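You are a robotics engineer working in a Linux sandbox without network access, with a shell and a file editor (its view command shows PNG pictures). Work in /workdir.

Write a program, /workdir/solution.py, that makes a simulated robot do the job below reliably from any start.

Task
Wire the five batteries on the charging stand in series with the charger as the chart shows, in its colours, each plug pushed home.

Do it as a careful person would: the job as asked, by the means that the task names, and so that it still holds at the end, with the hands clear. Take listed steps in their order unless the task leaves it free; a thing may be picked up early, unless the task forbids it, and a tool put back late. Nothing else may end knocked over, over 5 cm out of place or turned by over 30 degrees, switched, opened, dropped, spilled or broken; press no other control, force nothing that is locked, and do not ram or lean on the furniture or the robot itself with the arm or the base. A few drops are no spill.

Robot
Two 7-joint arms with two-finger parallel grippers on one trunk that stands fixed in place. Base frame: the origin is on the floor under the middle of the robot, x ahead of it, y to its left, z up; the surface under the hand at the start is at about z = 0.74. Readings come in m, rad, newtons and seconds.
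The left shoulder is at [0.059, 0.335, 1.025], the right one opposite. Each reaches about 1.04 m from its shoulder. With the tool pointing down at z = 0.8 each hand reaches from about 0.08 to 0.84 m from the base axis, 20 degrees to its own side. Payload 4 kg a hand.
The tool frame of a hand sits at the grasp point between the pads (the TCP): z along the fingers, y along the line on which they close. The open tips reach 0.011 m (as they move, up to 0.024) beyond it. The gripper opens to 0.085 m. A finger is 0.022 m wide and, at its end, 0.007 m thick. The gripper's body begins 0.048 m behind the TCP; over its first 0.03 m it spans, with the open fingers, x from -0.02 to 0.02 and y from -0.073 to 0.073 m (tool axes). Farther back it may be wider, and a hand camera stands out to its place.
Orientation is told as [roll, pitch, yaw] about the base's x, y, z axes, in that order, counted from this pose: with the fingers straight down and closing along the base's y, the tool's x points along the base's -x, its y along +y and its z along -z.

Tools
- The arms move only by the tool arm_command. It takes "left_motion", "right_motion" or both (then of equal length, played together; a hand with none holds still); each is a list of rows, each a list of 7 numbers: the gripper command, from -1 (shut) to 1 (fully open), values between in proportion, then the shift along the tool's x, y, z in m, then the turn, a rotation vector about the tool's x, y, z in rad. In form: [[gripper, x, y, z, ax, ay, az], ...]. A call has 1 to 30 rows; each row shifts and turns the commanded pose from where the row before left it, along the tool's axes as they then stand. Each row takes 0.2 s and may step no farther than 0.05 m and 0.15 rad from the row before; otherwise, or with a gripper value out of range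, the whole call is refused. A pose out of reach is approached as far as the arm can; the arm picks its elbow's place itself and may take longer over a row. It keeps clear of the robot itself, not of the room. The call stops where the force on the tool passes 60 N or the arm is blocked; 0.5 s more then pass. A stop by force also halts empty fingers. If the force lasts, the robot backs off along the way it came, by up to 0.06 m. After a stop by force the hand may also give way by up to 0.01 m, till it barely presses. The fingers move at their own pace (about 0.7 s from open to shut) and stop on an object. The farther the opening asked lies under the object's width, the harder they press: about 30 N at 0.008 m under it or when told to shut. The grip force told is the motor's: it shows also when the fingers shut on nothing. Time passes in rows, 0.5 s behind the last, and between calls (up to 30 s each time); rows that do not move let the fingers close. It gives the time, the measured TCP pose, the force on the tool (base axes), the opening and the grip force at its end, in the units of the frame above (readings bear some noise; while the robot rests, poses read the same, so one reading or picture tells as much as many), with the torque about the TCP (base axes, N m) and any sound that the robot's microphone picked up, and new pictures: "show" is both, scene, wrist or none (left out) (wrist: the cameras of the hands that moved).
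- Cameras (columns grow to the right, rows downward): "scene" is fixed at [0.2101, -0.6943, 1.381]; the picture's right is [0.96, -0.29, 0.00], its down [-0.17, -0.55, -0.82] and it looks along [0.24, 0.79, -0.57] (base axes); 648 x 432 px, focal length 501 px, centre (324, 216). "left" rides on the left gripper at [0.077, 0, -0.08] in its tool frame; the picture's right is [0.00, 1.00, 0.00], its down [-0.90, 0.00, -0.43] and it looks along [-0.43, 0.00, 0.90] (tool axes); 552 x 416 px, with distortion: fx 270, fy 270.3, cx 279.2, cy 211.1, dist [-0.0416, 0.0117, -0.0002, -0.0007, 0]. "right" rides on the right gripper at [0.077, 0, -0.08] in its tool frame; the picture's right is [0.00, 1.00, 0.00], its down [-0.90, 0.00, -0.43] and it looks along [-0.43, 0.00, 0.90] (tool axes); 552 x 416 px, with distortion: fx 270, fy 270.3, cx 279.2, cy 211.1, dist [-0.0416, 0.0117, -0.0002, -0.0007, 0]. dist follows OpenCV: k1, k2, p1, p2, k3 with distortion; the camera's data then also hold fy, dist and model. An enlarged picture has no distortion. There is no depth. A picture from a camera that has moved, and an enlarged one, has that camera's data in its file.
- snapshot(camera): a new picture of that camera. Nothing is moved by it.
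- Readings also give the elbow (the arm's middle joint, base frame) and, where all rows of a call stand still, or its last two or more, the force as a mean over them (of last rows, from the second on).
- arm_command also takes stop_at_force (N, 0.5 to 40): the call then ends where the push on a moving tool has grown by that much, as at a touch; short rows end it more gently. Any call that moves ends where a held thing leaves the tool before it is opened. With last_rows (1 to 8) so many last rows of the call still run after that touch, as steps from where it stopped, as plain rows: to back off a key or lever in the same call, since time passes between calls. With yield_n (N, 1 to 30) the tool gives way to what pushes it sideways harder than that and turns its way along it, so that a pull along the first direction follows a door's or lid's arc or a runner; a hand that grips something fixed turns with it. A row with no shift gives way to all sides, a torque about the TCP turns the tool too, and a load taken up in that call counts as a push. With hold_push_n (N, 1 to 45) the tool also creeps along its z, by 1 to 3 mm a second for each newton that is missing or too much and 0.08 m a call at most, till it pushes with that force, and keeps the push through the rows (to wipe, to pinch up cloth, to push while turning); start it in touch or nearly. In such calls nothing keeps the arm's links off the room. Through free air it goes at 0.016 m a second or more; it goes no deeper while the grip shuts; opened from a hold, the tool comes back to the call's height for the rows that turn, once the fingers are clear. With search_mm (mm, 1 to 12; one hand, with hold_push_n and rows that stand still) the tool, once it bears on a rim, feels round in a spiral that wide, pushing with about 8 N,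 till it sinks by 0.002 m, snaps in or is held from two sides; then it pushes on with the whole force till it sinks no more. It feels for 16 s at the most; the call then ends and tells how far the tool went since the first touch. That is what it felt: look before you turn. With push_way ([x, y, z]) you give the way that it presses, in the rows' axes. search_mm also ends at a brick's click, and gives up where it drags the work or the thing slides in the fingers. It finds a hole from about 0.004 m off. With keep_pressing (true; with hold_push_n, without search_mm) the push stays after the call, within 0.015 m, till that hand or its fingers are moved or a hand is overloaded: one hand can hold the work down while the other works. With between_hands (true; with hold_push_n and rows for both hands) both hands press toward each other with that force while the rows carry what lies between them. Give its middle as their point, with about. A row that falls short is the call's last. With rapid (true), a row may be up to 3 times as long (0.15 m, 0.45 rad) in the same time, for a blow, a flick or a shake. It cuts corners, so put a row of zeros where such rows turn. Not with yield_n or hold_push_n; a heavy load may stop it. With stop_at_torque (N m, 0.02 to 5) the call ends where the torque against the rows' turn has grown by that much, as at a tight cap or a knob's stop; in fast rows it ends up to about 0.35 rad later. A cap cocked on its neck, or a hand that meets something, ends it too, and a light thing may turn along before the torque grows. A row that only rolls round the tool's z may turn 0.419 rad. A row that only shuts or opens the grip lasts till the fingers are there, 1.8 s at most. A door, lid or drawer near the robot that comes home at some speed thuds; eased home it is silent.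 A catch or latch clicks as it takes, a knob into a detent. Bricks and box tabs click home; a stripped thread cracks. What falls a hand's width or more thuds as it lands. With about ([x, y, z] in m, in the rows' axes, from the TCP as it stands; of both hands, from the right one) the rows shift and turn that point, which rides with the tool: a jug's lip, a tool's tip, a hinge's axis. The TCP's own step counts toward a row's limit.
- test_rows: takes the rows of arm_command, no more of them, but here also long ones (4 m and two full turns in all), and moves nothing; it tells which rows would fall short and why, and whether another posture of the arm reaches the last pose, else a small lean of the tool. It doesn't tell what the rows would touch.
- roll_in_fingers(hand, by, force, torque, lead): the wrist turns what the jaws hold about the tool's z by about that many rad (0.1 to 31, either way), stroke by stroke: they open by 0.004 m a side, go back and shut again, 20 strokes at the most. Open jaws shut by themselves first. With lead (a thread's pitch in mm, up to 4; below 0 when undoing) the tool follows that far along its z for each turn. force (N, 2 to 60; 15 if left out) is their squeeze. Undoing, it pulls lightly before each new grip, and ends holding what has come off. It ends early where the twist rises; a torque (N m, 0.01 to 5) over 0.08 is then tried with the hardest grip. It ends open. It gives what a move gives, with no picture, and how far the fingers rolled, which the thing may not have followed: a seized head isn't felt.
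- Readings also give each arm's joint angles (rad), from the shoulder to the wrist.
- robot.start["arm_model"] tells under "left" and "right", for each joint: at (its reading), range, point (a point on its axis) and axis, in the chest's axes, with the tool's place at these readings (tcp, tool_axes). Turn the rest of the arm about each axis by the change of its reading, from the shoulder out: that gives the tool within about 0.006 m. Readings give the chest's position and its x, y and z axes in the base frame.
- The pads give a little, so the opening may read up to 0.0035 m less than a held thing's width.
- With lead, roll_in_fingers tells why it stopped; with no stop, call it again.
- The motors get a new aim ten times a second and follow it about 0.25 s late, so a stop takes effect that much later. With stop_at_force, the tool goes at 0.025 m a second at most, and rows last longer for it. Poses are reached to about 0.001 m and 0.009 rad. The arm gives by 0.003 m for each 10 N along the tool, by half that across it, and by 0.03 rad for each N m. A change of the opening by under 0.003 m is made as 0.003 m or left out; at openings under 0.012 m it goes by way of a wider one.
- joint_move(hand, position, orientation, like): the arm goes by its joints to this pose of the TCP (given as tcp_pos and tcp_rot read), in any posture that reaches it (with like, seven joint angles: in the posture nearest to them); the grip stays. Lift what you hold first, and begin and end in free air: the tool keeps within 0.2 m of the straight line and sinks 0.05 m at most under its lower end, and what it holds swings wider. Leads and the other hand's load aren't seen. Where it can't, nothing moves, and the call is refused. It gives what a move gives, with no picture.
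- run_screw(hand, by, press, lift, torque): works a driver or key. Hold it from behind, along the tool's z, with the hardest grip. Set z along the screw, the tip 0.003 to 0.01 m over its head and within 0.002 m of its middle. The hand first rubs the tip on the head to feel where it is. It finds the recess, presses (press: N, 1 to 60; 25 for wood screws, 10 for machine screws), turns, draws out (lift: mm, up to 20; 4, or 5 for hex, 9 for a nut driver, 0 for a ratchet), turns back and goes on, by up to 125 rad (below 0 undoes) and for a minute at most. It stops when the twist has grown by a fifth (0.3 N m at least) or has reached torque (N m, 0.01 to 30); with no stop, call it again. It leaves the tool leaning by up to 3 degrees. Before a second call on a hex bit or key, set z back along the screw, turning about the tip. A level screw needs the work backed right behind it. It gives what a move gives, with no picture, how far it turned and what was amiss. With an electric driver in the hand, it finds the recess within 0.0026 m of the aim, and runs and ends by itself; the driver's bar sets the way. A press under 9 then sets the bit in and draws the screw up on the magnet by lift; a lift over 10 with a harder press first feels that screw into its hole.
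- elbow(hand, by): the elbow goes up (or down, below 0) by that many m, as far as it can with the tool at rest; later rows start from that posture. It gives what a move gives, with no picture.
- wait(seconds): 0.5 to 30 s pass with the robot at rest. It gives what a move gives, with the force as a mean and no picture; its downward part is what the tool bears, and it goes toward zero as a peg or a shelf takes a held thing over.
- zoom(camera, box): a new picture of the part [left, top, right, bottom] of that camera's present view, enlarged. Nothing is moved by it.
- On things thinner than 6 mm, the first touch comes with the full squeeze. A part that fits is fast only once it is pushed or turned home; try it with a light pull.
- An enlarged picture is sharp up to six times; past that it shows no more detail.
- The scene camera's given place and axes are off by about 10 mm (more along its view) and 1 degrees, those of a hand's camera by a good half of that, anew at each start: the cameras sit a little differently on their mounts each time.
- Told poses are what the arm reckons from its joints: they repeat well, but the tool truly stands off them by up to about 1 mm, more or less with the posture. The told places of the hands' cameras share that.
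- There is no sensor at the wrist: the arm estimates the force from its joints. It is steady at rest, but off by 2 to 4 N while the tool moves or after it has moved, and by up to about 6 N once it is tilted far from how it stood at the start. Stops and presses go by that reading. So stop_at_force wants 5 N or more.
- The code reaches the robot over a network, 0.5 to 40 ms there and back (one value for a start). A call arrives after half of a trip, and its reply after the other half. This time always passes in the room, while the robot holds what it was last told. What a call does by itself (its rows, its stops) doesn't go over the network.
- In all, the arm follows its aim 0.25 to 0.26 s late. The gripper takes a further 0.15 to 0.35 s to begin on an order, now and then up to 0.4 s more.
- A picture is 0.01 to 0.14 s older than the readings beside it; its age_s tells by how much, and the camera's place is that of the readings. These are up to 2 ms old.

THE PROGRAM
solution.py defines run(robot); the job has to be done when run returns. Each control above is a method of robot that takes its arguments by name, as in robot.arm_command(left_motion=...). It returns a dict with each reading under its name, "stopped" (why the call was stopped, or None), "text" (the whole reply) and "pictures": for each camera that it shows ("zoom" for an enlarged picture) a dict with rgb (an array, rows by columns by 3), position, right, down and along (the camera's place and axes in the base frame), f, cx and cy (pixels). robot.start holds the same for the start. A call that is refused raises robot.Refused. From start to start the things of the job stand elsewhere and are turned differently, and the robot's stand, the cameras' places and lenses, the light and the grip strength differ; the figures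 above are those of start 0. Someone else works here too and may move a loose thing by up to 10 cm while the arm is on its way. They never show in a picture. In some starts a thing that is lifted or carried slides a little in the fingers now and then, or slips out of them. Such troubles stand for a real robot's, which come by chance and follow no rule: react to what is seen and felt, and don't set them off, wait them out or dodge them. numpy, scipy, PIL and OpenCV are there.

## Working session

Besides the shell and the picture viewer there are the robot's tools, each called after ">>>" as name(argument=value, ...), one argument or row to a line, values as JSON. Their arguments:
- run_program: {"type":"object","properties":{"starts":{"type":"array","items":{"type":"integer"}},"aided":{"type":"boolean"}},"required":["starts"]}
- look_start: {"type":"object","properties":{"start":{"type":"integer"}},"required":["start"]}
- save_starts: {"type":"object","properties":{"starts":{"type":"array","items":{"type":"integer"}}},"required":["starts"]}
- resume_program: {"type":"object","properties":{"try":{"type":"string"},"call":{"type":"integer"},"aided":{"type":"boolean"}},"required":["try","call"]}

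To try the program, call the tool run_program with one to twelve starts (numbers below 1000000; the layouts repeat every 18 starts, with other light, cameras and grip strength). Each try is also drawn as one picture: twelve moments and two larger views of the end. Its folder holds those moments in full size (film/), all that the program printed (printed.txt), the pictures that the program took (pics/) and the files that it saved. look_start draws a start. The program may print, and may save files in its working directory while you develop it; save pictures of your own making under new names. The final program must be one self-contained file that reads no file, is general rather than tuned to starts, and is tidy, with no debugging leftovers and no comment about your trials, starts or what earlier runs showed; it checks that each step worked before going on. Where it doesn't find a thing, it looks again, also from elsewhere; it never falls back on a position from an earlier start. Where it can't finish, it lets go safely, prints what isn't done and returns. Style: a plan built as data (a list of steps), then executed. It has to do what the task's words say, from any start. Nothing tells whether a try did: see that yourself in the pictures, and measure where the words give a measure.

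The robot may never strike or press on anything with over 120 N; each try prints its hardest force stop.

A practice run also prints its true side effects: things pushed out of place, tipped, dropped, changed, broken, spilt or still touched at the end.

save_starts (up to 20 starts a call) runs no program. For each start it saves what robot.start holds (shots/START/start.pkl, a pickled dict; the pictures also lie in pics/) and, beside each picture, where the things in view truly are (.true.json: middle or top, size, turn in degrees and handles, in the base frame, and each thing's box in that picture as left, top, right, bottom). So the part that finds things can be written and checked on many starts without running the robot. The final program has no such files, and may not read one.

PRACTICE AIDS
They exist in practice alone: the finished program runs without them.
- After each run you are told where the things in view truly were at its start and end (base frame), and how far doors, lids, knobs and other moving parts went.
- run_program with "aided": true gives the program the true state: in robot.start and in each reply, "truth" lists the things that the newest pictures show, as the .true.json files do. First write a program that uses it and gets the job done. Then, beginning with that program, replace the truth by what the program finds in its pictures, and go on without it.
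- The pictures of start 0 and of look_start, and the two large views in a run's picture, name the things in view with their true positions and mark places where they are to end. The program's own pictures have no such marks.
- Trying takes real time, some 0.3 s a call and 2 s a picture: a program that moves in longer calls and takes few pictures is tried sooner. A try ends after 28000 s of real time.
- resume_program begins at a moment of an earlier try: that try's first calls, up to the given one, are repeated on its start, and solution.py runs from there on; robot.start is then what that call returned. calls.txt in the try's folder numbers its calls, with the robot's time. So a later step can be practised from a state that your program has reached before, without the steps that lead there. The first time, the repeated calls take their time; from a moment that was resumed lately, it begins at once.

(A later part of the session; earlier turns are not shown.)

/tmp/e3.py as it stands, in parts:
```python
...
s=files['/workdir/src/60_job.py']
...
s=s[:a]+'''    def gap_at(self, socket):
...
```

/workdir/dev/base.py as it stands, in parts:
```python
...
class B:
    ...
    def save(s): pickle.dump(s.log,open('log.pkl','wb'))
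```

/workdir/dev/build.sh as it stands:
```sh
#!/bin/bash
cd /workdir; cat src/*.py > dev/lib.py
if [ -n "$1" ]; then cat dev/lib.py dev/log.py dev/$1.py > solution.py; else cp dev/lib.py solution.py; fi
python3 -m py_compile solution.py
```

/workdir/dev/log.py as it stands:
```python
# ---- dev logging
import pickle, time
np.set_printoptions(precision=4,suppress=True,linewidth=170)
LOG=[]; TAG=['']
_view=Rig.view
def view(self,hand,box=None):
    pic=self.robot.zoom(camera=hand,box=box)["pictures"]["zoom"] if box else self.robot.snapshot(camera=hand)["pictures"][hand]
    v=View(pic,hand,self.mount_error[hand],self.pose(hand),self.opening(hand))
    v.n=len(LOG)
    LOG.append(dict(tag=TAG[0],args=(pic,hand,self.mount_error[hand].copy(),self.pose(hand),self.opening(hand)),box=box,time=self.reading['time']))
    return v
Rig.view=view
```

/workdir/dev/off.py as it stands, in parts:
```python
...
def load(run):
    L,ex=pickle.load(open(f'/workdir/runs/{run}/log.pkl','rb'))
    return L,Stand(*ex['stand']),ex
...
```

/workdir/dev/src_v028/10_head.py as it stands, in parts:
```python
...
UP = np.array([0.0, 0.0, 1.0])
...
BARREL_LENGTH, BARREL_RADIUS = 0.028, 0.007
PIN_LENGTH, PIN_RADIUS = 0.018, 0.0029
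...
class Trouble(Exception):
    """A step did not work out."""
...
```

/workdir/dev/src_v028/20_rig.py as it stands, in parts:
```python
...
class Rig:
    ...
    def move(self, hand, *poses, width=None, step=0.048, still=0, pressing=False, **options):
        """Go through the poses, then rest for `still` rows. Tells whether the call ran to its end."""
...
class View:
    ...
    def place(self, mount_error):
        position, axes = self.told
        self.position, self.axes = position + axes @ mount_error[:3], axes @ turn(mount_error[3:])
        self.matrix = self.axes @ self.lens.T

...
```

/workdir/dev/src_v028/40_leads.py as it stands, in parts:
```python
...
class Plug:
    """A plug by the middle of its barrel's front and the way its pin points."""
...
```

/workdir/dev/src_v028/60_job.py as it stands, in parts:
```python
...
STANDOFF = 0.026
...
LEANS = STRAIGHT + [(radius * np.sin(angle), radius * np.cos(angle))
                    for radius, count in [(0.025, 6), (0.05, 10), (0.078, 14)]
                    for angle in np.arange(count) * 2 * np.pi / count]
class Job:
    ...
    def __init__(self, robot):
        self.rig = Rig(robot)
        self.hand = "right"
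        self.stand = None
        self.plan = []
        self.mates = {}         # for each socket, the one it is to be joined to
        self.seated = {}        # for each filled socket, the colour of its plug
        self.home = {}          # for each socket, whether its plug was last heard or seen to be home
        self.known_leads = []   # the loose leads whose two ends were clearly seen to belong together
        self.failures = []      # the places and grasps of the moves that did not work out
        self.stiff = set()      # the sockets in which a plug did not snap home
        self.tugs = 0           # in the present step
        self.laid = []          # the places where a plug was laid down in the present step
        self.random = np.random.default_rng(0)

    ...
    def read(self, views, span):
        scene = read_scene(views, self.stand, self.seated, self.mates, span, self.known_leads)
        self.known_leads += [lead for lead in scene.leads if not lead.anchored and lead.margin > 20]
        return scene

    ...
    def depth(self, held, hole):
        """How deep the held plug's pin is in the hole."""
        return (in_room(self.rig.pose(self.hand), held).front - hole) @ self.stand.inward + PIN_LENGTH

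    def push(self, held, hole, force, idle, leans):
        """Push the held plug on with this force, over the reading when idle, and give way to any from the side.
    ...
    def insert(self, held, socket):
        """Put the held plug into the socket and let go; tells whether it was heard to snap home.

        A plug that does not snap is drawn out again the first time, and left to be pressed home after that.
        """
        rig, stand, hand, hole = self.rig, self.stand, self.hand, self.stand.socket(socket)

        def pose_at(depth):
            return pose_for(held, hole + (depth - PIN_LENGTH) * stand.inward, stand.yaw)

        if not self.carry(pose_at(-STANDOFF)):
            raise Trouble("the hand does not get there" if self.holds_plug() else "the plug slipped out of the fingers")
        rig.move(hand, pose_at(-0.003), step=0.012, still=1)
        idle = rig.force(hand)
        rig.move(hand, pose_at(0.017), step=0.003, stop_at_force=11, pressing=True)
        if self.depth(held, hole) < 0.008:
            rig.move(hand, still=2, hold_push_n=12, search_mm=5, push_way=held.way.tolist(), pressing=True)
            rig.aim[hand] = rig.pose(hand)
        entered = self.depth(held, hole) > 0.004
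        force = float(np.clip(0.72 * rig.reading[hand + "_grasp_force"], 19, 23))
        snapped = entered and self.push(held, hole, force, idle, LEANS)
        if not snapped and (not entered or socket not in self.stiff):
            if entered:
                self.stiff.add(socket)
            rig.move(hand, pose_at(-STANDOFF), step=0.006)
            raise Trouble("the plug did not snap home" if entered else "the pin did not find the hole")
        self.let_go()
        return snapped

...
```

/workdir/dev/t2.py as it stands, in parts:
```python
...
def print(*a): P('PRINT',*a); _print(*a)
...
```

```bash
cd /workdir; sed -n 1,215p src/40_leads.py
```

```text
# ---------------------------------------------------------------- plugs and cables

def box_corners(xs, ys, zs):
    return np.array(list(itertools.product(xs, ys, zs)), float)


def silhouette(view, solids):
    """The mask of the convex solids, each given by its corners."""
    mask = np.zeros(view.rgb.shape[:2], np.uint8)
    for corners in solids:
        pairs = np.array(list(itertools.combinations(corners, 2)))
        share = np.linspace(0, 1, 21)[:, None, None]
        points = (pairs[:, 0] * share + pairs[:, 1] * (1 - share)).reshape(-1, 3)
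        points = points[(points - view.position) @ view.axes[:, 2] > 0.012]
        if len(points) > 2:
            cv2.fillConvexPoly(mask, cv2.convexHull(view.project(points).astype(np.int32)), 1)
    return mask > 0


def finger_solids(opening, pad=0.0):
    """The fingers and their links as convex solids in the tool's frame."""
    solids, wide = [], FINGER_HALF_WIDTH + pad
    tip = TIP_REACH - 0.012 * (opening / FULL_OPENING) ** 3
    for side in (1, -1):
        inner, outer = side * (opening / 2 - pad), side * (opening / 2 + 0.0075 + pad)
        solids.append(box_corners([-wide, wide], [inner, outer], [tip - 0.04, tip + pad]))
        solids.append(np.vstack([
            box_corners([-wide - 0.003, wide + 0.003], [inner, outer + side * 0.004], [tip - 0.04, tip - 0.022]),
            box_corners([-wide, wide], [outer + side * 0.02], [tip - 0.05]),
            box_corners([-wide, wide], [side * (0.062 + 0.14 * opening)], [-0.07]),
            box_corners([-0.021, 0.021], [side * 0.004, side * 0.04], [-0.045, -0.07])]))
    return solids


def stand_solid(stand):
    return np.array([stand.at(*c) for c in box_corners([-0.014, 0.18], [-0.34, 0.34], [0.0, STAND_HEIGHT])])


def read_colours(view, stand):
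    """Give the view its maps: how much each pixel is of a lead's colour or brass, and where that can be told.

    The table's own colour counts as white.
    """
    rgb = cv2.GaussianBlur(view.rgb.astype(np.float32), (0, 0), 0.6)
    at, axes = view.tool
    fingers = silhouette(view, [at + solid @ axes.T for solid in finger_solids(view.opening, 0.001)])
    behind = silhouette(view, [stand_solid(stand)])
    grid = np.stack(np.meshgrid(np.arange(0, rgb.shape[1], 4), np.arange(0, rgb.shape[0], 4)), -1)
    inward, left, _ = np.moveaxis(stand.local(view.on_level(grid, stand.table)), -1, 0)
    bare = (inward > -0.27) & (inward < -0.02) & (abs(left) < 0.5) & ~(fingers | behind)[::4, ::4]
    red, green, blue = np.moveaxis(rgb / np.median(rgb[::4, ::4][bare], axis=0), -1, 0)
    light, grey = np.maximum.reduce([red, green, blue]), np.minimum.reduce([red, green, blue])
    size = int(0.06 * view.f / (view.position[2] - stand.table)) | 1
    surround = cv2.morphologyEx(grey, cv2.MORPH_CLOSE, np.ones((size, size), np.uint8))
    redness = (red - green) / (red + green + 0.1)
    yellowness = (green - blue) / np.minimum(green + blue + 0.1, 1.1) * ramp(rgb[..., 2], 250, 230)
    maps = {"red": ramp(redness, 0.14, 0.40),
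            "blue": ramp((blue - red) / (blue + red + 0.1), 0.10, 0.42) * ramp(blue, 0.25, 0.45),
            "brass": ramp(yellowness, 0.06, 0.24) * (1 - ramp(redness, 0.25, 0.40))}
    coloured = np.maximum.reduce(list(maps.values()))
    dark = ramp(1 - light / np.maximum(surround, 0.05), 0.28, 0.54)
    gloss = cv2.getStructuringElement(cv2.MORPH_ELLIPSE, (size // 11 | 1,) * 2)
    maps["black"] = cv2.morphologyEx(dark * (1 - coloured), cv2.MORPH_CLOSE, gloss) * (1 - coloured)
    anything = np.maximum(coloured, maps["black"])
    view.maps = {}
    for colour in COLOURS:
        known = ~fingers if colour != "black" else ~fingers & ~behind & (surround > 0.4)
        other = np.clip(anything - maps[colour] - maps["brass"], 0, 1) * ~behind
        layers = [maps[colour] * known, maps["brass"] * ~fingers, other * known, known]
        view.maps[colour] = np.dstack(layers).astype(np.float32)
    return view


def sample_maps(views, colour, points):
    """For each view and point: how much it is of this colour, brass or another lead, and whether that is known."""
    return np.moveaxis(np.array([view.sample(view.maps[colour], points) for view in views]), -1, 0)


@dataclass(eq=False)
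class Plug:
    """A plug by the middle of its barrel's front and the way its pin points."""
    colour: str
    front: np.ndarray
    way: np.ndarray
    score: float = 1.0
    socket: int = None

    @property
    def middle(self):
        return self.front - self.way * BARREL_LENGTH / 2

    @property
    def tail(self):
        return self.front - self.way * (BARREL_LENGTH + BOOT_LENGTH)

    @property
    def yaw(self):
        return float(np.arctan2(self.way[1], self.way[0]))

    @property
    def pitch(self):
        return float(np.arcsin(self.way[2]))


@dataclass(eq=False)
class Lead:
    colour: str
    plugs: tuple
    path: np.ndarray = field(repr=False)
    margin: float = 0.0

    @property
    def anchored(self):
        return any(plug.socket is not None for plug in self.plugs)

    def other(self, plug):
        return self.plugs[plug is self.plugs[0]]

    def path_from(self, plug):
        return self.path if plug is self.plugs[0] else self.path[::-1]


def plug_probes(margin):
    """Points just inside and outside a plug's outline: along, across, the lean of its round ends, then
    what should be seen there (colour, brass) and the weight of each."""
    probes, radius, length = [], BARREL_RADIUS, BARREL_LENGTH
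    for along, side in itertools.product(np.linspace(-0.024, -0.004, 5), (1, -1)):
        probes += [(along, side * (radius - margin), 0, 1, 0, 1, 0), (along, side * (radius + margin), 0, 0, 0, 0.6, 0)]
    probes += [(along, 0, 0, 1, 0, 1, 0) for along in (-0.007, -0.014, -0.021, -0.032, -0.037)]
    for side in (1, -1):
        probes += [(-margin, side * 0.004, 0.0057, 1, 0, 1, 0), (margin, side * 0.0052, 0.0047, 0, 0, 1, 0),
                   (-length + margin + 0.001, side * 0.0052, -0.004, 1, 0, 0.6, 0),
                   (-length - 0.001 - 1.5 * margin, side * (0.0046 + margin), -0.003, 0, 0, 0.6, 0),
                   (-0.036, side * (0.0033 + margin), 0, 0, 0, 0.6, 0)]
        probes += [(along, side * (PIN_RADIUS + margin), 0, 0, 0, 0.3, 0.5) for along in (0.011, 0.014)]
        probes += [(along, side * max(PIN_RADIUS - margin, 0), 0, 0, 1, 0, 0.8) for along in (0.011, 0.014)]
    probes += [(margin + 0.0005, 0, radius, 0, 1, 0, 1), (PIN_LENGTH - margin - 0.0005, 0, 0.001, 0, 1, 0, 1.5),
               (PIN_LENGTH + margin, 0, 0.001, 0, 0, 0, 1.5)]
    return np.array(probes)


def plug_scores(views, colour, fronts, ways, margin):
    """How well plugs at these places explain the views (1 at best)."""
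    probes = plug_probes(margin)
    misfit, weight = 0.0, 0.0
    for view in views:
        ray = unit(fronts - view.position)
        across = np.cross(ways, ray)
        sine = np.maximum(np.linalg.norm(across, axis=1, keepdims=True), 0.35)
        along = probes[:, 0] + probes[:, 2] * abs((ways * ray).sum(1, keepdims=True)) / sine
        points = fronts[:, None] + along[..., None] * ways[:, None] + probes[:, 1, None] * unit(across)[:, None]
        own, brass, other, known = np.moveaxis(view.sample(view.maps[colour], points), -1, 0)
        hidden = 1 - 0.6 * other
        misfit = misfit + (probes[:, 5] * abs(own - probes[:, 3] * known * hidden)
                           + probes[:, 6] * abs(brass - probes[:, 4] * known * hidden) * known).sum(1)
        weight = weight + ((probes[:, 5] + probes[:, 6]) * known).sum(1)
    prior = 0.1 * probes[:, 5:].sum()
    return 1 - (2 * misfit + prior) / (weight + prior)


def climb(score, start, spread, rounds=7, count=250):
    """The best parameters near the start, found by sampling ever closer to the best ones so far."""
    random = np.random.default_rng(0)
    mean, root, best, best_score = np.array(start, float), np.diag(spread), None, -np.inf
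    for _ in range(rounds):
        trials = mean + random.standard_normal((count, len(mean))) @ root.T
        trials[0] = mean
        scores = score(trials)
        elite = trials[np.argsort(-scores)[:count // 8]]
        if scores.max() > best_score:
            best, best_score = elite[0], float(scores.max())
        root = np.linalg.cholesky((elite - mean).T @ (elite - mean) / len(elite) + np.diag(np.square(spread)) * 1e-4)
        mean = elite.mean(0)
    return best, best_score


def resting_penalty(stand, fronts, ways):
    """Plugs cannot lie in the table, and they mostly lie flat on it."""
    rises = np.stack([fronts[:, 2], fronts[:, 2] - BARREL_LENGTH * ways[:, 2]]) - stand.table - BARREL_RADIUS
    return (np.maximum(-rises - 0.001, 0) * 30 + np.minimum(abs(rises), 0.004) * 2).sum(0)


def refine_plug(views, stand, plug):
    """The plug's best fit near this place. One that is nearly level on the table is taken to lie flat."""
    def score(trials):
        ways = heading(trials[:, 3], trials[:, 4])
        fronts = trials[:, :3] + ways * BARREL_LENGTH / 2
        return plug_scores(views, plug.colour, fronts, ways, 0.0018) - resting_penalty(stand, fronts, ways)

    best, value = climb(score, [*plug.middle, plug.yaw, plug.pitch], [0.002, 0.002, 0.002, 0.1, 0.1])
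    flat = -0.075 < best[4] < 0.06 and best[2] < stand.table + BARREL_RADIUS + 0.002
    way = heading(best[3], 0.0 if flat else best[4] + 0.02)
    return Plug(plug.colour, best[:3] + way * BARREL_LENGTH / 2, way, value)


def plug_seeds(views, stand, colour, span):
    """Places where the views agree on a patch of this colour as thick as a barrel, and those with a brass pin."""
    grain = 0.002
    inward, left = np.meshgrid(np.arange(-0.37, 0.05, grain), np.arange(span[0], span[1], grain), indexing="ij")
    free = (inward < -0.003) | (abs(left) > 0.345)
    plane = stand.at(0, 0, 0) + np.stack([inward, left, 0 * left], -1) @ stand.axes.T
    heights = np.r_[np.arange(0.007, 0.03, 0.005), np.arange(0.034, 0.10, 0.007)]
    disc = cv2.getStructuringElement(cv2.MORPH_ELLIPSE, (7, 7)).astype(np.float32)
    barrels, pins = [], []
    for height in heights:
        own, brass, other, known = sample_maps(views, colour, plane + height * UP)
        hidden = np.clip(1.3 * other + own, 0, 0.85)
        agreed = np.minimum((np.maximum(own, hidden) + 1 - known).min(0), np.sort(own, axis=0)[-2])
        barrels.append(cv2.filter2D(agreed, -1, disc / disc.sum()) - height)
        near = cv2.dilate(np.sort(own, axis=0)[-2], np.ones((15, 15), np.uint8))
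        pins.append(cv2.blur(np.sort(brass, axis=0)[-2], (3, 3)) * near - height)

    def peaks(volume, least, count):
        found = np.argwhere((volume == ndimage.maximum_filter(volume, (5, 7, 7))) & (volume > least))
        return [plane[i, j] + heights[k] * UP for k, i, j in sorted(found, key=lambda p: -volume[tuple(p)])[:count]]
```

```bash
cd /workdir; cat > dev/o41.py <<'EOF'
import glob,re,sys,pickle,numpy as np
from scipy.spatial.transform import Rotation
np.set_printoptions(precision=2,suppress=True,linewidth=170)
SY=np.array([0.2805] + [0.088 * (2 - k) + s for k in range(5) for s in (0.018, -0.018)] + [-0.2805])
rows=[]
for d in sorted(sum([glob.glob(f'/workdir/runs/{r}_start*') for r in sys.argv[1:]],[])):
    L=open(d+'/log.txt').read().split('\n')
    LOG,EX=pickle.load(open(d+'/log.pkl','rb'))
    J={j[0]:j for j in EX['joints']}
    mid,yaw,_=EX['stand']
    inward=np.array([np.cos(yaw),np.sin(yaw),0]); left=np.array([-np.sin(yaw),np.cos(yaw),0])
    for i,l in enumerate(L):
        if 'inserted snap True' not in l: continue
        k=max(j for j in range(i) if 'MOVE' in L[j])
        m=re.search(r'MOVE \S+ (\w+)\((\S+),(\S+),(\S+) y(\S+) p(\S+) s(\S+)\) -> (\d+) (\w+) cov (\S+) tilt (\S+) back (\S+) w (\S+) sh (\S+) rev (\d)',L[k]).groups()
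        cs=[int(re.search(r' c(\d+)',x)[1]) for x in L[k:i] if '  mv' in x]
        grasp,pre,end=J[cs[0]][4],J[cs[1]-1][4],J[cs[-1]][4]
        hole=mid+SY[int(m[7])]*left
        hf=(hole-0.021*inward-pre[0])@pre[1]; hw=inward@pre[1]
        est=grasp[0]+grasp[1]@hf
        off=end[0]+end[1]@hf-hole
        srch=any('SEARCH' in x for x in L[k:i])
        rows.append([(est[2]-(mid[2]-0.0618)-0.007)*1e3,float(m[5]),off@inward*1e3,off@left*1e3,off[2]*1e3,srch,m[8]=='left',int(m[14]),len(cs),(mid[2]-0.0618-0.74)*1e3,int(m[7]),float(m[10]),m[0]=='bla',(end[1]@hw)[2]])
R=np.array(rows,float); np.save('/tmp/R.npy',R)
f=R[R[:,1]==0]
print(len(R),len(f),'mean',f.mean(0),'\nsd',f.std(0))
for lo,hi in [(-3,-1),(-1,-0.5),(-.5,0),(0,.5),(.5,1),(1,1.5),(1.5,3)]:
    g=f[(f[:,0]>lo)&(f[:,0]<=hi)]
    if len(g): print(lo,hi,len(g),'dz %.2f sd %.2f search %.2f n %.1f'%(g[:,4].mean(),g[:,4].std(),g[:,5].mean(),g[:,8].mean()))
g=R[R[:,1]!=0]; print('pitched',len(g),g[:,4].mean(),g[:,4].std(),g[:,5].mean())
for c,n in [(6,'left'),(7,'rev'),(12,'black')]:
    for v in (0,1):
        g=f[f[:,c]==v]; print(n,v,len(g),'e %.2f dy %.2f sd %.2f dz %.2f sd %.2f search %.2f'%(g[:,0].mean(),g[:,3].mean(),g[:,3].std(),g[:,4].mean(),g[:,4].std(),g[:,5].mean()))
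for k in range(12):
    g=f[f[:,10]==k]; print(k,len(g),'e %.2f dy %.2f sd %.2f dz %.2f sd %.2f search %.2f'%(g[:,0].mean(),g[:,3].mean(),g[:,3].std(),g[:,4].mean(),g[:,4].std(),g[:,5].mean()))
EOF
python3 dev/o41.py 026 027 028
```

```text
Traceback (most recent call last):
  File "/workdir/dev/o41.py", line 10, in <module>
    mid,yaw,_=EX['stand']
              ~~^^^^^^^^^
KeyError: 'stand'
```

```bash
cd /workdir; sed -i "s/    J={j\[0\]:j for j in EX\['joints'\]}/    if 'stand' not in EX: continue\n&/" dev/o41.py; python3 dev/o41.py 026 027 028; grep -n "def socket" -A4 src/30_stand.py
```

```text
419 389 mean [ 0.12  0.    0.08 -0.01  0.11  0.06  0.62  0.1   6.06  0.03  5.51  0.29  0.17 -0.01] 
sd [0.65 0.   1.05 0.78 0.66 0.24 0.48 0.29 1.39 0.27 3.46 0.04 0.38 0.01]
-3 -1 10 dz -1.15 sd 0.38 search 0.00 n 6.0
-1 -0.5 51 dz -0.68 sd 0.36 search 0.02 n 6.2
-0.5 0 117 dz -0.17 sd 0.34 search 0.01 n 5.7
0 0.5 115 dz 0.24 sd 0.35 search 0.06 n 6.1
0.5 1 64 dz 0.71 sd 0.37 search 0.05 n 6.2
1 1.5 22 dz 0.94 sd 0.41 search 0.18 n 6.2
1.5 3 9 dz 1.51 sd 0.55 search 0.67 n 7.6
pitched 30 0.3457279030216975 0.7021372748687299 0.1
left 0 146 e 0.08 dy 0.16 sd 0.87 dz 0.07 sd 0.66 search 0.08
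left 1 243 e 0.14 dy -0.12 sd 0.70 dz 0.14 sd 0.66 search 0.05
rev 0 352 e 0.13 dy -0.01 sd 0.79 dz 0.11 sd 0.66 search 0.06
rev 1 37 e 0.02 dy -0.04 sd 0.70 dz 0.12 sd 0.67 search 0.03
black 0 322 e 0.20 dy -0.05 sd 0.74 dz 0.19 sd 0.66 search 0.07
black 1 67 e -0.29 dy 0.15 sd 0.92 dz -0.27 sd 0.53 search 0.01
0 35 e 0.06 dy -0.48 sd 0.62 dz -0.13 sd 0.64 search 0.00
1 33 e 0.23 dy 0.05 sd 0.79 dz 0.33 sd 0.76 search 0.09
2 25 e 0.16 dy 0.12 sd 0.57 dz 0.03 sd 0.68 search 0.16
3 34 e 0.18 dy -0.10 sd 0.55 dz 0.21 sd 0.65 search 0.00
4 35 e 0.25 dy -0.13 sd 0.69 dz 0.37 sd 0.60 search 0.03
5 32 e 0.09 dy -0.18 sd 0.83 dz 0.05 sd 0.63 search 0.06
6 31 e 0.18 dy -0.02 sd 0.74 dz 0.22 sd 0.53 search 0.06
7 34 e 0.22 dy 0.01 sd 0.62 dz 0.31 sd 0.60 search 0.00
8 33 e 0.23 dy 0.14 sd 0.83 dz 0.16 sd 0.64 search 0.06
9 34 e -0.37 dy -0.06 sd 0.83 dz -0.29 sd 0.54 search 0.00
10 30 e 0.46 dy 0.21 sd 0.85 dz 0.34 sd 0.61 search 0.27
11 33 e -0.20 dy 0.37 sd 0.96 dz -0.24 sd 0.52 search 0.03
33:    def socket(self, index):
34-        return self.at(0.0, SOCKET_Y[index], SOCKET_HEIGHT)
35-
36-    def sign(self, index):
37-        return self.socket(index) + SIGN_RISE[index] * UP
```

```bash
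cd /workdir; python3 dev/o41.py 017 018 019 020 021 023 024 025 026 027 028 2>&1 | head -12; python3 - <<'EOF'
import numpy as np
R=np.load('/tmp/R.npy'); g=R[R[:,1]!=0]; g=g[np.argsort(g[:,1])]
for r in g: print('p %3d e %5.1f dx %5.1f dz %5.1f  srch %d n %d bl %d tilt %.2f'%(r[1],r[0],r[2],r[4],r[5],r[8],r[12],r[11]))
EOF
```

```text
Traceback (most recent call last):
  File "/workdir/dev/o41.py", line 7, in <module>
    L=open(d+'/log.txt').read().split('\n')
      ~~~~^^^^^^^^^^^^^^
FileNotFoundError: [Errno 2] No such file or directory: '/workdir/runs/019_start0/log.txt'
p -20 e   3.2 dx   2.1 dz   1.4  srch 0 n 8 bl 0 tilt -0.06
p -19 e   4.7 dx   5.1 dz   1.3  srch 0 n 17 bl 0 tilt -0.04
p -19 e   6.1 dx   1.6 dz   1.6  srch 1 n 8 bl 0 tilt 0.08
p -18 e   0.4 dx   3.0 dz   0.2  srch 0 n 8 bl 0 tilt -0.03
p -16 e   0.3 dx   3.4 dz   2.1  srch 0 n 9 bl 1 tilt 0.00
p -14 e   0.9 dx  -0.0 dz   0.9  srch 0 n 6 bl 0 tilt 0.05
p -13 e  -0.2 dx   0.7 dz   0.6  srch 0 n 5 bl 1 tilt 0.07
p  -7 e  -1.3 dx  -0.5 dz  -0.9  srch 0 n 7 bl 0 tilt 0.16
p  -6 e   0.5 dx  -0.3 dz   0.0  srch 0 n 6 bl 0 tilt 0.18
p  -6 e  -0.0 dx   1.9 dz   0.5  srch 0 n 10 bl 0 tilt 0.19
p  -6 e  -0.4 dx   1.0 dz  -0.4  srch 0 n 6 bl 0 tilt 0.18
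p  -5 e  -0.1 dx   2.4 dz  -0.3  srch 0 n 7 bl 0 tilt 0.20
p  -4 e  -0.3 dx   0.1 dz  -0.5  srch 0 n 6 bl 0 tilt 0.22
p  -4 e  -0.1 dx   1.2 dz  -0.2  srch 0 n 5 bl 0 tilt 0.22
p  -4 e   0.2 dx  -2.0 dz   0.5  srch 0 n 6 bl 0 tilt 0.22
p  -4 e  -0.4 dx  -0.4 dz  -0.2  srch 0 n 6 bl 0 tilt 0.22
p  -4 e  -0.8 dx  -0.5 dz  -0.6  srch 0 n 5 bl 0 tilt 0.22
p  -4 e   0.6 dx  -3.0 dz   0.3  srch 1 n 7 bl 1 tilt 0.12
p  -4 e  -1.0 dx   0.1 dz   0.2  srch 0 n 9 bl 0 tilt 0.22
p  -4 e   0.0 dx  -0.2 dz   0.4  srch 0 n 6 bl 0 tilt 0.22
p  -3 e   0.5 dx   1.7 dz   1.1  srch 0 n 6 bl 0 tilt 0.23
p  -3 e   0.1 dx   0.5 dz   0.8  srch 0 n 7 bl 0 tilt 0.36
p  -3 e  -0.5 dx   0.1 dz  -0.4  srch 0 n 5 bl 0 tilt 0.24
p  -3 e   0.7 dx   1.1 dz   0.9  srch 0 n 9 bl 0 tilt 0.24
p  -3 e   0.6 dx  -0.1 dz   0.3  srch 0 n 7 bl 0 tilt 0.24
p  -3 e  -0.1 dx   1.2 dz  -0.1  srch 0 n 11 bl 0 tilt 0.24
p  -3 e  -0.5 dx  -0.7 dz   0.7  srch 0 n 7 bl 0 tilt 0.23
p   4 e   1.1 dx  -0.1 dz  -0.2  srch 1 n 14 bl 1 tilt 0.38
p   5 e   2.2 dx  -0.8 dz  -0.3  srch 0 n 6 bl 0 tilt 0.30
p   7 e   3.6 dx  -0.4 dz   0.6  srch 0 n 6 bl 0 tilt 0.32
```

```bash
cd /workdir; python3 - <<'EOF'
import re
p='src/40_leads.py'; s=open(p).read()
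old='''    """The plug's best fit near this place. One that is nearly level on the table is taken to lie flat."""
'''
new='''    """The plug's best fit near this place. One that comes close to the table is taken to rest on it, and to lie
    flat if it is nearly level."""
'''
assert old in s; s=s.replace(old,new)
old='''    return Plug(plug.colour, best[:3] + way * BARREL_LENGTH / 2, way, value)


def plug_seeds'''
new='''    front = best[:3] + way * BARREL_LENGTH / 2
    underside = min(-BARREL_RADIUS, -BARREL_RADIUS - BARREL_LENGTH * way[2], PIN_LENGTH * way[2] - PIN_RADIUS)
    clearance = front[2] + underside - stand.table
    return Plug(plug.colour, front - UP * clearance * (clearance < 0.003), way, value)


def plug_seeds'''
assert old in s; s=s.replace(old,new)
open(p,'w').write(s)
p='src/60_job.py'; s=open(p).read()
old='''        A plug that does not snap is drawn out again the first time, and left to be pressed home after that.
'''
new='''        One that does not snap is left to be pressed home, unless it sticks early: then it is drawn out again.
'''
assert old in s; s=s.replace(old,new)
old='''        entered = self.depth(held, hole) > 0.004
        force = float(np.clip(0.72 * rig.reading[hand + "_grasp_force"], 19, 23))
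        snapped = entered and self.push(held, hole, force, idle, LEANS)
        if not snapped and (not entered or socket not in self.stiff):
            if entered:
                self.stiff.add(socket)
            rig.move(hand, pose_at(-STANDOFF), step=0.006)
            raise Trouble("the plug did not snap home" if entered else "the pin did not find the hole")
'''
new='''        depth = self.depth(held, hole)
        force = float(np.clip(0.72 * rig.reading[hand + "_grasp_force"], 19, 23))
        snapped = depth > 0.004 and self.push(held, hole, force, idle, LEANS)
        if not snapped and depth < (0.004 if socket in self.stiff else 0.010):
            self.stiff.add(socket)
            rig.move(hand, pose_at(-STANDOFF), step=0.006)
            raise Trouble("the pin does not go into the hole")
'''
assert old in s; s=s.replace(old,new)
s=s.replace("# the sockets in which a plug did not snap home","# the sockets from which a plug was drawn out again")
open(p,'w').write(s)
EOF
sed -n 215,485p src/40_leads.py
```

```text
        pins.append(cv2.blur(np.sort(brass, axis=0)[-2], (3, 3)) * near - height)

    def peaks(volume, least, count):
        found = np.argwhere((volume == ndimage.maximum_filter(volume, (5, 7, 7))) & (volume > least))
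        return [plane[i, j] + heights[k] * UP for k, i, j in sorted(found, key=lambda p: -volume[tuple(p)])[:count]]

    return peaks(np.array(barrels) * free, 0.5, 30), peaks(np.array(pins) * free, 0.2, 12)


def credit(views, plug):
    """How far the plug can be believed: 0 unless its barrel shows its colour and its pin is brass or hidden."""
    def along(start, end):
        return sample_maps(views, plug.colour, plug.front + np.linspace(start, end, 6)[None, :, None] * plug.way)

    own, _, _, known = along(0.003 - BARREL_LENGTH, -0.003)
    barrel = own.sum() / max(known.sum(), 1)
    own, brass, other, known = along(0.007, PIN_LENGTH - 0.002)
    pin = ((brass + 0.25 * (other + own * (plug.colour != "black"))).sum() + 0.5) / (np.maximum(known, brass).sum() + 2)
    return plug.score + barrel if plug.score > 0.42 and barrel > 0.35 and pin > 0.2 else 0.0


def gap_between(a, b):
    """The least distance between two sets of points."""
    return float(np.linalg.norm(a[:, None] - b[None], axis=2).min())


def plug_line(plug, ahead=-0.003):
    """Points on the plug's axis, from near the barrel's back to this far ahead of its front."""
    return plug.front + np.arange(0.004 - BARREL_LENGTH, ahead, 0.004)[:, None] * plug.way


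def apart(plugs, known=()):
    """The plugs without those that take up the room of a known or an earlier one."""
    kept = []
    for plug in plugs:
        if all(gap_between(plug_line(plug), plug_line(other)) > 0.010 for other in [*known, *kept]):
            kept.append(plug)
    return kept


def find_plugs(views, stand, colour, span, known):
    """The loose plugs of this colour within a span along the stand, besides those known."""
    yaws, pitches, shares = box_corners(np.arange(0, 2 * np.pi, 0.175), [0, 0.4, -0.4, -0.8, -1.2],
                                        np.linspace(0, 1, 7)).T
    ways, found = heading(yaws, pitches), []
    barrels, pins = plug_seeds(views, stand, colour, span)
    seeds = [(seed, 0.005 + 0.018 * shares) for seed in barrels] + [(seed, -0.004 - 0.011 * shares) for seed in pins]
    for seed, slides in seeds:
        sure = [plug for plug in [*known, *found] if plug.score > 0.7]
        if any(gap_between(plug_line(plug, PIN_LENGTH), seed[None]) < 0.005 for plug in sure):
            continue
        fronts = seed + ways * slides[:, None]
        scores = plug_scores(views, colour, fronts, ways, 0.0025) - resting_penalty(stand, fronts, ways)
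        if scores.max() > 0.15:
            found.append(refine_plug(views, stand, Plug(colour, fronts[scores.argmax()], ways[scores.argmax()])))
    return apart(sorted((plug for plug in found if credit(views, plug)), key=lambda plug: -plug.score), known)


CABLE_STRIDE = 0.005
DOUBLING_COST = 0.6


def doubled(offsets):
    """Whether points of cables so far apart would be seen as one."""
    return np.square(offsets) @ [1.0, 1.0, 0.25] < 0.004 ** 2


def cable_misfit(views, stand, colour, points):
    """How little the views speak for a cable of this colour at the points (0 at best)."""
    own, _, other, known = sample_maps(views, colour, points)
    missing = np.clip(known - 1.15 * own - 0.75 * other, 0, 1)
    seen = known.sum(0)
    local = stand.local(points)
    in_stand = (local[..., 0] > 0) & (local[..., 2] < STAND_HEIGHT) & (abs(local[..., 1]) < 0.32)
    sunk = np.maximum(-local[..., 2], 0) * np.where(local[..., 0] > -0.28, 300, 10)
    unseen = np.clip(2.5 - seen, 0, 2) * (0.12 + 2 * abs(local[..., 2]))
    return (missing.max(0) + missing.sum(0) / np.maximum(seen, 1)) / 2 + unseen + sunk + 2 * in_stand


def spread_out(points, ways, costs):
    """The indices of a search's states, the cheapest first, without doubles and with those in a crowd put back."""
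    def cells(index, size, turns):
        return np.c_[points[index] / size, ways[index] * turns].round().astype(np.int64) @ 499 ** np.arange(6)

    order = np.argsort(costs)[:len(costs) * 2 // 3 + 1]
    order = order[np.sort(np.unique(cells(order, [0.003, 0.002, 0.003], 3), return_index=True)[1])]
    coarse = cells(order, 0.015, 0.8)
    grouped = np.argsort(coarse, kind="stable")
    crowd = np.arange(len(order)) - np.searchsorted(coarse[grouped], coarse[grouped])
    return order[grouped][np.argsort(costs[order[grouped]] + 0.12 * crowd)]


def trace_cable(views, stand, plug, ends, width=350):
    """Follow the cable from a plug by a beam search; gives the cost and path to each of the other plugs."""
    angles = np.r_[0, np.arange(6) * np.pi / 3, (np.arange(8) + 0.5) * np.pi / 4, 0, np.pi]
    bends = np.r_[0, [0.16] * 6, [0.36] * 8, 0.55, 0.55]
    paths, ways, costs = plug.tail[None, None], -plug.way[None], np.zeros(1)
    best = {end: (np.inf, None) for end in ends}
    for length in np.arange(CABLE_STRIDE, CABLE_LENGTH * 1.05, CABLE_STRIDE):
        level = unit(np.cross(ways, UP + [0.01, 0.0, 0.0]))
        sideways = np.cos(angles)[:, None] * level[:, None] + np.sin(angles)[:, None] * np.cross(level, ways)[:, None]
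        ways = np.cos(bends)[:, None] * ways[:, None] + np.sin(bends)[:, None] * sideways
        points = paths[:, -1:] + CABLE_STRIDE * ways
        misfits = cable_misfit(views, stand, plug.colour, points)
        costs = costs[:, None] + misfits + 0.9 * bends ** 2 + 0.15 * ways[..., 2] ** 2
        points, ways, costs = points.reshape(-1, 3), ways.reshape(-1, 3), costs.ravel()
        to_go = np.min([np.linalg.norm(points - end.tail, axis=1) for end in ends], axis=0)
        keep = spread_out(points, ways, costs + np.maximum(to_go + length - CABLE_LENGTH, 0) / 0.004)[:width]
        points, ways, paths = points[keep], ways[keep], paths[keep // len(bends)]
        costs = costs[keep] + DOUBLING_COST * doubled(paths[:, :-4] - points[:, None]).any(1)
        paths = np.concatenate([paths, points[:, None]], axis=1)
        for end in ends if length > CABLE_LENGTH * 0.9 else ():
            short = np.linalg.norm(points - end.tail, axis=1)
            total = (costs + short / 0.004 + np.minimum(short / 0.008, 6) ** 2 + 4 * (1 - ways @ end.way)
                     + ((length - CABLE_LENGTH) / 0.008) ** 2)
            if total.min() < best[end][0]:
                best[end] = float(total.min()), paths[total.argmin()]
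    return best


UNJOINED_COST = {"red": 90.0, "blue": 45.0, "black": 90.0}    # high where a colour has only one lead


def pairings(plugs):
    """All ways to join some of the plugs in pairs; of two seated plugs none is joined to the other."""
    if len(plugs) < 2:
        yield []
        return
    first, rest = plugs[0], plugs[1:]
    yield from pairings(rest)
    for other in rest:
        if first.socket is None or other.socket is None:
            for pairs in pairings([plug for plug in rest if plug is not other]):
                yield [(first, other)] + pairs


def join_plugs(views, stand, plugs, earlier):
    """The leads that best explain these plugs of one colour, each with its margin over any other pairing.

    Two plugs that lie where the two ends of one lead lay earlier are likely to be that lead.
    """
    plugs = sorted(plugs, key=lambda plug: -plug.score)[:9]
    if len(plugs) < 2:
        return []
    traces = {plug: trace_cable(views, stand, plug, [end for end in plugs if end is not plug]) for plug in plugs}

    def cost(a, b):
        low, high = sorted([traces[a][b][0], traces[b][a][0]])
        unmoved = any(all(min(np.linalg.norm(p.middle - q.middle) for q in lead.plugs) < 0.008 for p in (a, b))
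                      for lead in earlier)
        doubt = sum(40 * max(0.7 - p.score, 0.0) - 15 * (p.socket is not None) for p in (a, b))
        return low + 0.3 * min(high - low, 15) + doubt - 20 * unmoved - UNJOINED_COST[a.colour]

    costs = {pair: cost(*pair) for pair in itertools.combinations(plugs, 2)}
    paths = {(a, b): traces[a][b][1] if traces[a][b][0] < traces[b][a][0] else traces[b][a][1][::-1] for a, b in costs}
    shared = {(p, q): DOUBLING_COST * doubled(paths[p][:, None] - paths[q]).any(1).sum()
              for p, q in itertools.permutations(costs, 2)}

    def total(pairs):
        return sum(costs[pair] for pair in pairs) + sum(shared[two] for two in itertools.combinations(pairs, 2))

    best, *others = sorted(pairings(plugs), key=total)
    margins = [total(next(pairs for pairs in others if pair not in pairs)) - total(best) for pair in best]
    return [Lead(pair[0].colour, pair, paths[pair], margin) for pair, margin in zip(best, margins)]


@dataclass
class Scene:
    """What one survey showed."""
    stand: Stand
    views: list
    plugs: list
    leads: list

    def lead_of(self, plug):
        return next((lead for lead in self.leads if plug in lead.plugs), None)

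    def in_socket(self, index):
        return next((plug for plug in self.plugs if plug.socket == index), None)

    def free_leads(self, colour):
        return [lead for lead in self.leads if lead.colour == colour and not lead.anchored]

    def obstacles(self, without):
        """All that lies around but this plug, as balls: their middles, radii and how hard they are to push aside."""
        balls = [np.zeros((0, 5))]
        parts = [(-0.037, -0.029, 0.0038, 1.5), (-0.023, -0.005, BARREL_RADIUS, 3.0), (0.002, 0.016, PIN_RADIUS, 1.5)]
        for plug, (start, end, radius, hardness) in itertools.product(self.plugs, parts):
            if plug is not without:
                line = plug.front + np.arange(start, end + 0.001, 0.003)[:, None] * plug.way
                balls.append(np.c_[line, np.tile([radius, hardness], (len(line), 1))])
        for lead in self.leads:
            path = lead.path_from(without)[4:] if without in lead.plugs else lead.path
            line = np.vstack([path, (path[1:] + path[:-1]) / 2])
            balls.append(np.c_[line, np.tile([CABLE_RADIUS, 1.0], (len(line), 1))])
        return np.vstack(balls)

    def loops(self, without):
        """Points on the cables of all plugged-in leads but this one."""
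        paths = [lead.path for lead in self.leads if lead.anchored and lead is not without]
        return np.vstack([np.zeros((0, 3)), *paths])

    def covered_to(self, plug):
        """How far along its cable a plug's lead last passes under a plugged-in one: 0 at the plug, None if nowhere."""
        lead = self.lead_of(plug)
        body = plug.front + np.arange(PIN_LENGTH, -0.036, -0.005)[:, None] * plug.way
        cable = lead.path_from(plug)[:None if lead.anchored else len(lead.path) // 2]
        lengths = np.r_[np.zeros(len(body)), CABLE_STRIDE * np.arange(len(cable))]
        offsets = self.loops(lead)[None] - np.vstack([body, cable])[:, None]
        near = np.linalg.norm(offsets[..., :2], axis=2) < np.where(lengths > 0, 0.005, 0.012)[:, None]
        under = (near & (offsets[..., 2] > 0.006)).any(1)
        return float(lengths[under].max()) if under.any() else None

    def room_map(self, lead):
        """A function that tells for points how far they are, seen from above, from the stand and the loops of
        other plugged-in leads, and how far from any other lead."""
        def cells(points):
            places = (self.stand.local(points)[..., :2] + [0.5, 0.7]) / 0.002
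            return np.clip(places, 0, [299, 699]).round().astype(np.int32)

        loops, clutter = np.ones((2, 700, 300), np.uint8)
        cv2.fillConvexPoly(loops, cv2.convexHull(cells(stand_solid(self.stand))), 0)
        for other in self.leads:
            if other is not lead:
                line = cells(np.vstack([other.plugs[0].front, other.path, other.plugs[1].front]))
                cv2.polylines(clutter, [line], False, 0)
                if other.anchored:
                    cv2.fillPoly(loops, [line], 0)
        for plug in self.plugs:
            if lead is None or plug not in lead.plugs or plug.socket is not None:
                line = cells(np.array([plug.front + PIN_LENGTH * plug.way, plug.tail]))
                cv2.polylines(clutter if plug.socket is None else loops, [line], False, 0, 5)
        maps = 0.002 * np.array([cv2.distanceTransform(m, cv2.DIST_L2, 5) for m in (loops, np.minimum(loops, clutter))])
        return lambda points: maps[:, cells(points)[..., 1], cells(points)[..., 0]]


def read_scene(views, stand, seated, mates, span, earlier=()):
    """The plugs and leads within a span along the stand.

    `seated` gives the colour in each filled socket, `mates` the socket that each one is wired to.
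    """
    home = {k: Plug(colour, stand.socket(k), stand.inward, 1.0, k) for k, colour in seated.items()
            if any(span[0] < SOCKET_Y[j] < span[1] for j in (k, mates[k]))}
    loose, leads = [], []
    for colour in COLOURS:
        found = find_plugs(views, stand, colour, span, list(home.values()))
        loose += found
        singles = [plug for k, plug in home.items() if plug.colour == colour and mates[k] not in home]
        leads += join_plugs(views, stand, singles + found, earlier)
    loose.sort(key=lambda plug: -credit(views, plug) - any(plug in lead.plugs for lead in leads))
    plugs = apart(loose) + list(home.values())
    leads = [lead for lead in leads if all(plug in plugs for plug in lead.plugs)]
    for a, b in [(home[k], home[mates[k]]) for k in home if k < mates[k] and mates[k] in home]:
        leads.append(Lead(a.colour, (a, b), trace_cable(views, stand, a, [b])[b][1]))
    return Scene(stand, views, plugs, leads)


def socket_gap(view, stand, colour, socket):
    """How much of a plug's pin shows in an enlarged view from above: 0 if it is home, None if there is no plug."""
    grain = 0.0001
    out, across = np.arange(-0.004, 0.054, grain), np.arange(-0.004, 0.0041, 0.0005)
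    points = stand.socket(socket) - out[:, None, None] * stand.inward + across[:, None] * stand.left
    own, brass, other, known = np.moveaxis(view.sample(view.maps[colour], points), -1, 0)
    bare = grain * int((np.sort(brass, axis=1)[out < PIN_LENGTH, -3] > 0.6).sum())
    gap = bare if bare > 0.00035 else 0.0
    body = (out > gap + 0.004) & (out < gap + BARREL_LENGTH + 0.006)
    return gap if (own + 0.5 * other)[body].sum(0).max() >= 0.5 * known[body].sum(0).max() else None
```

```bash
cd /workdir; bash dev/build.sh t2; awk 'length>120' src/*.py; python3 -c "print([s%18 for s in (32004,32024,32044,32071,32090,32095,32115,32135,32154,32174,32194,32218)])"
```

```text
[0, 2, 4, 13, 14, 1, 3, 5, 6, 8, 10, 16]
```

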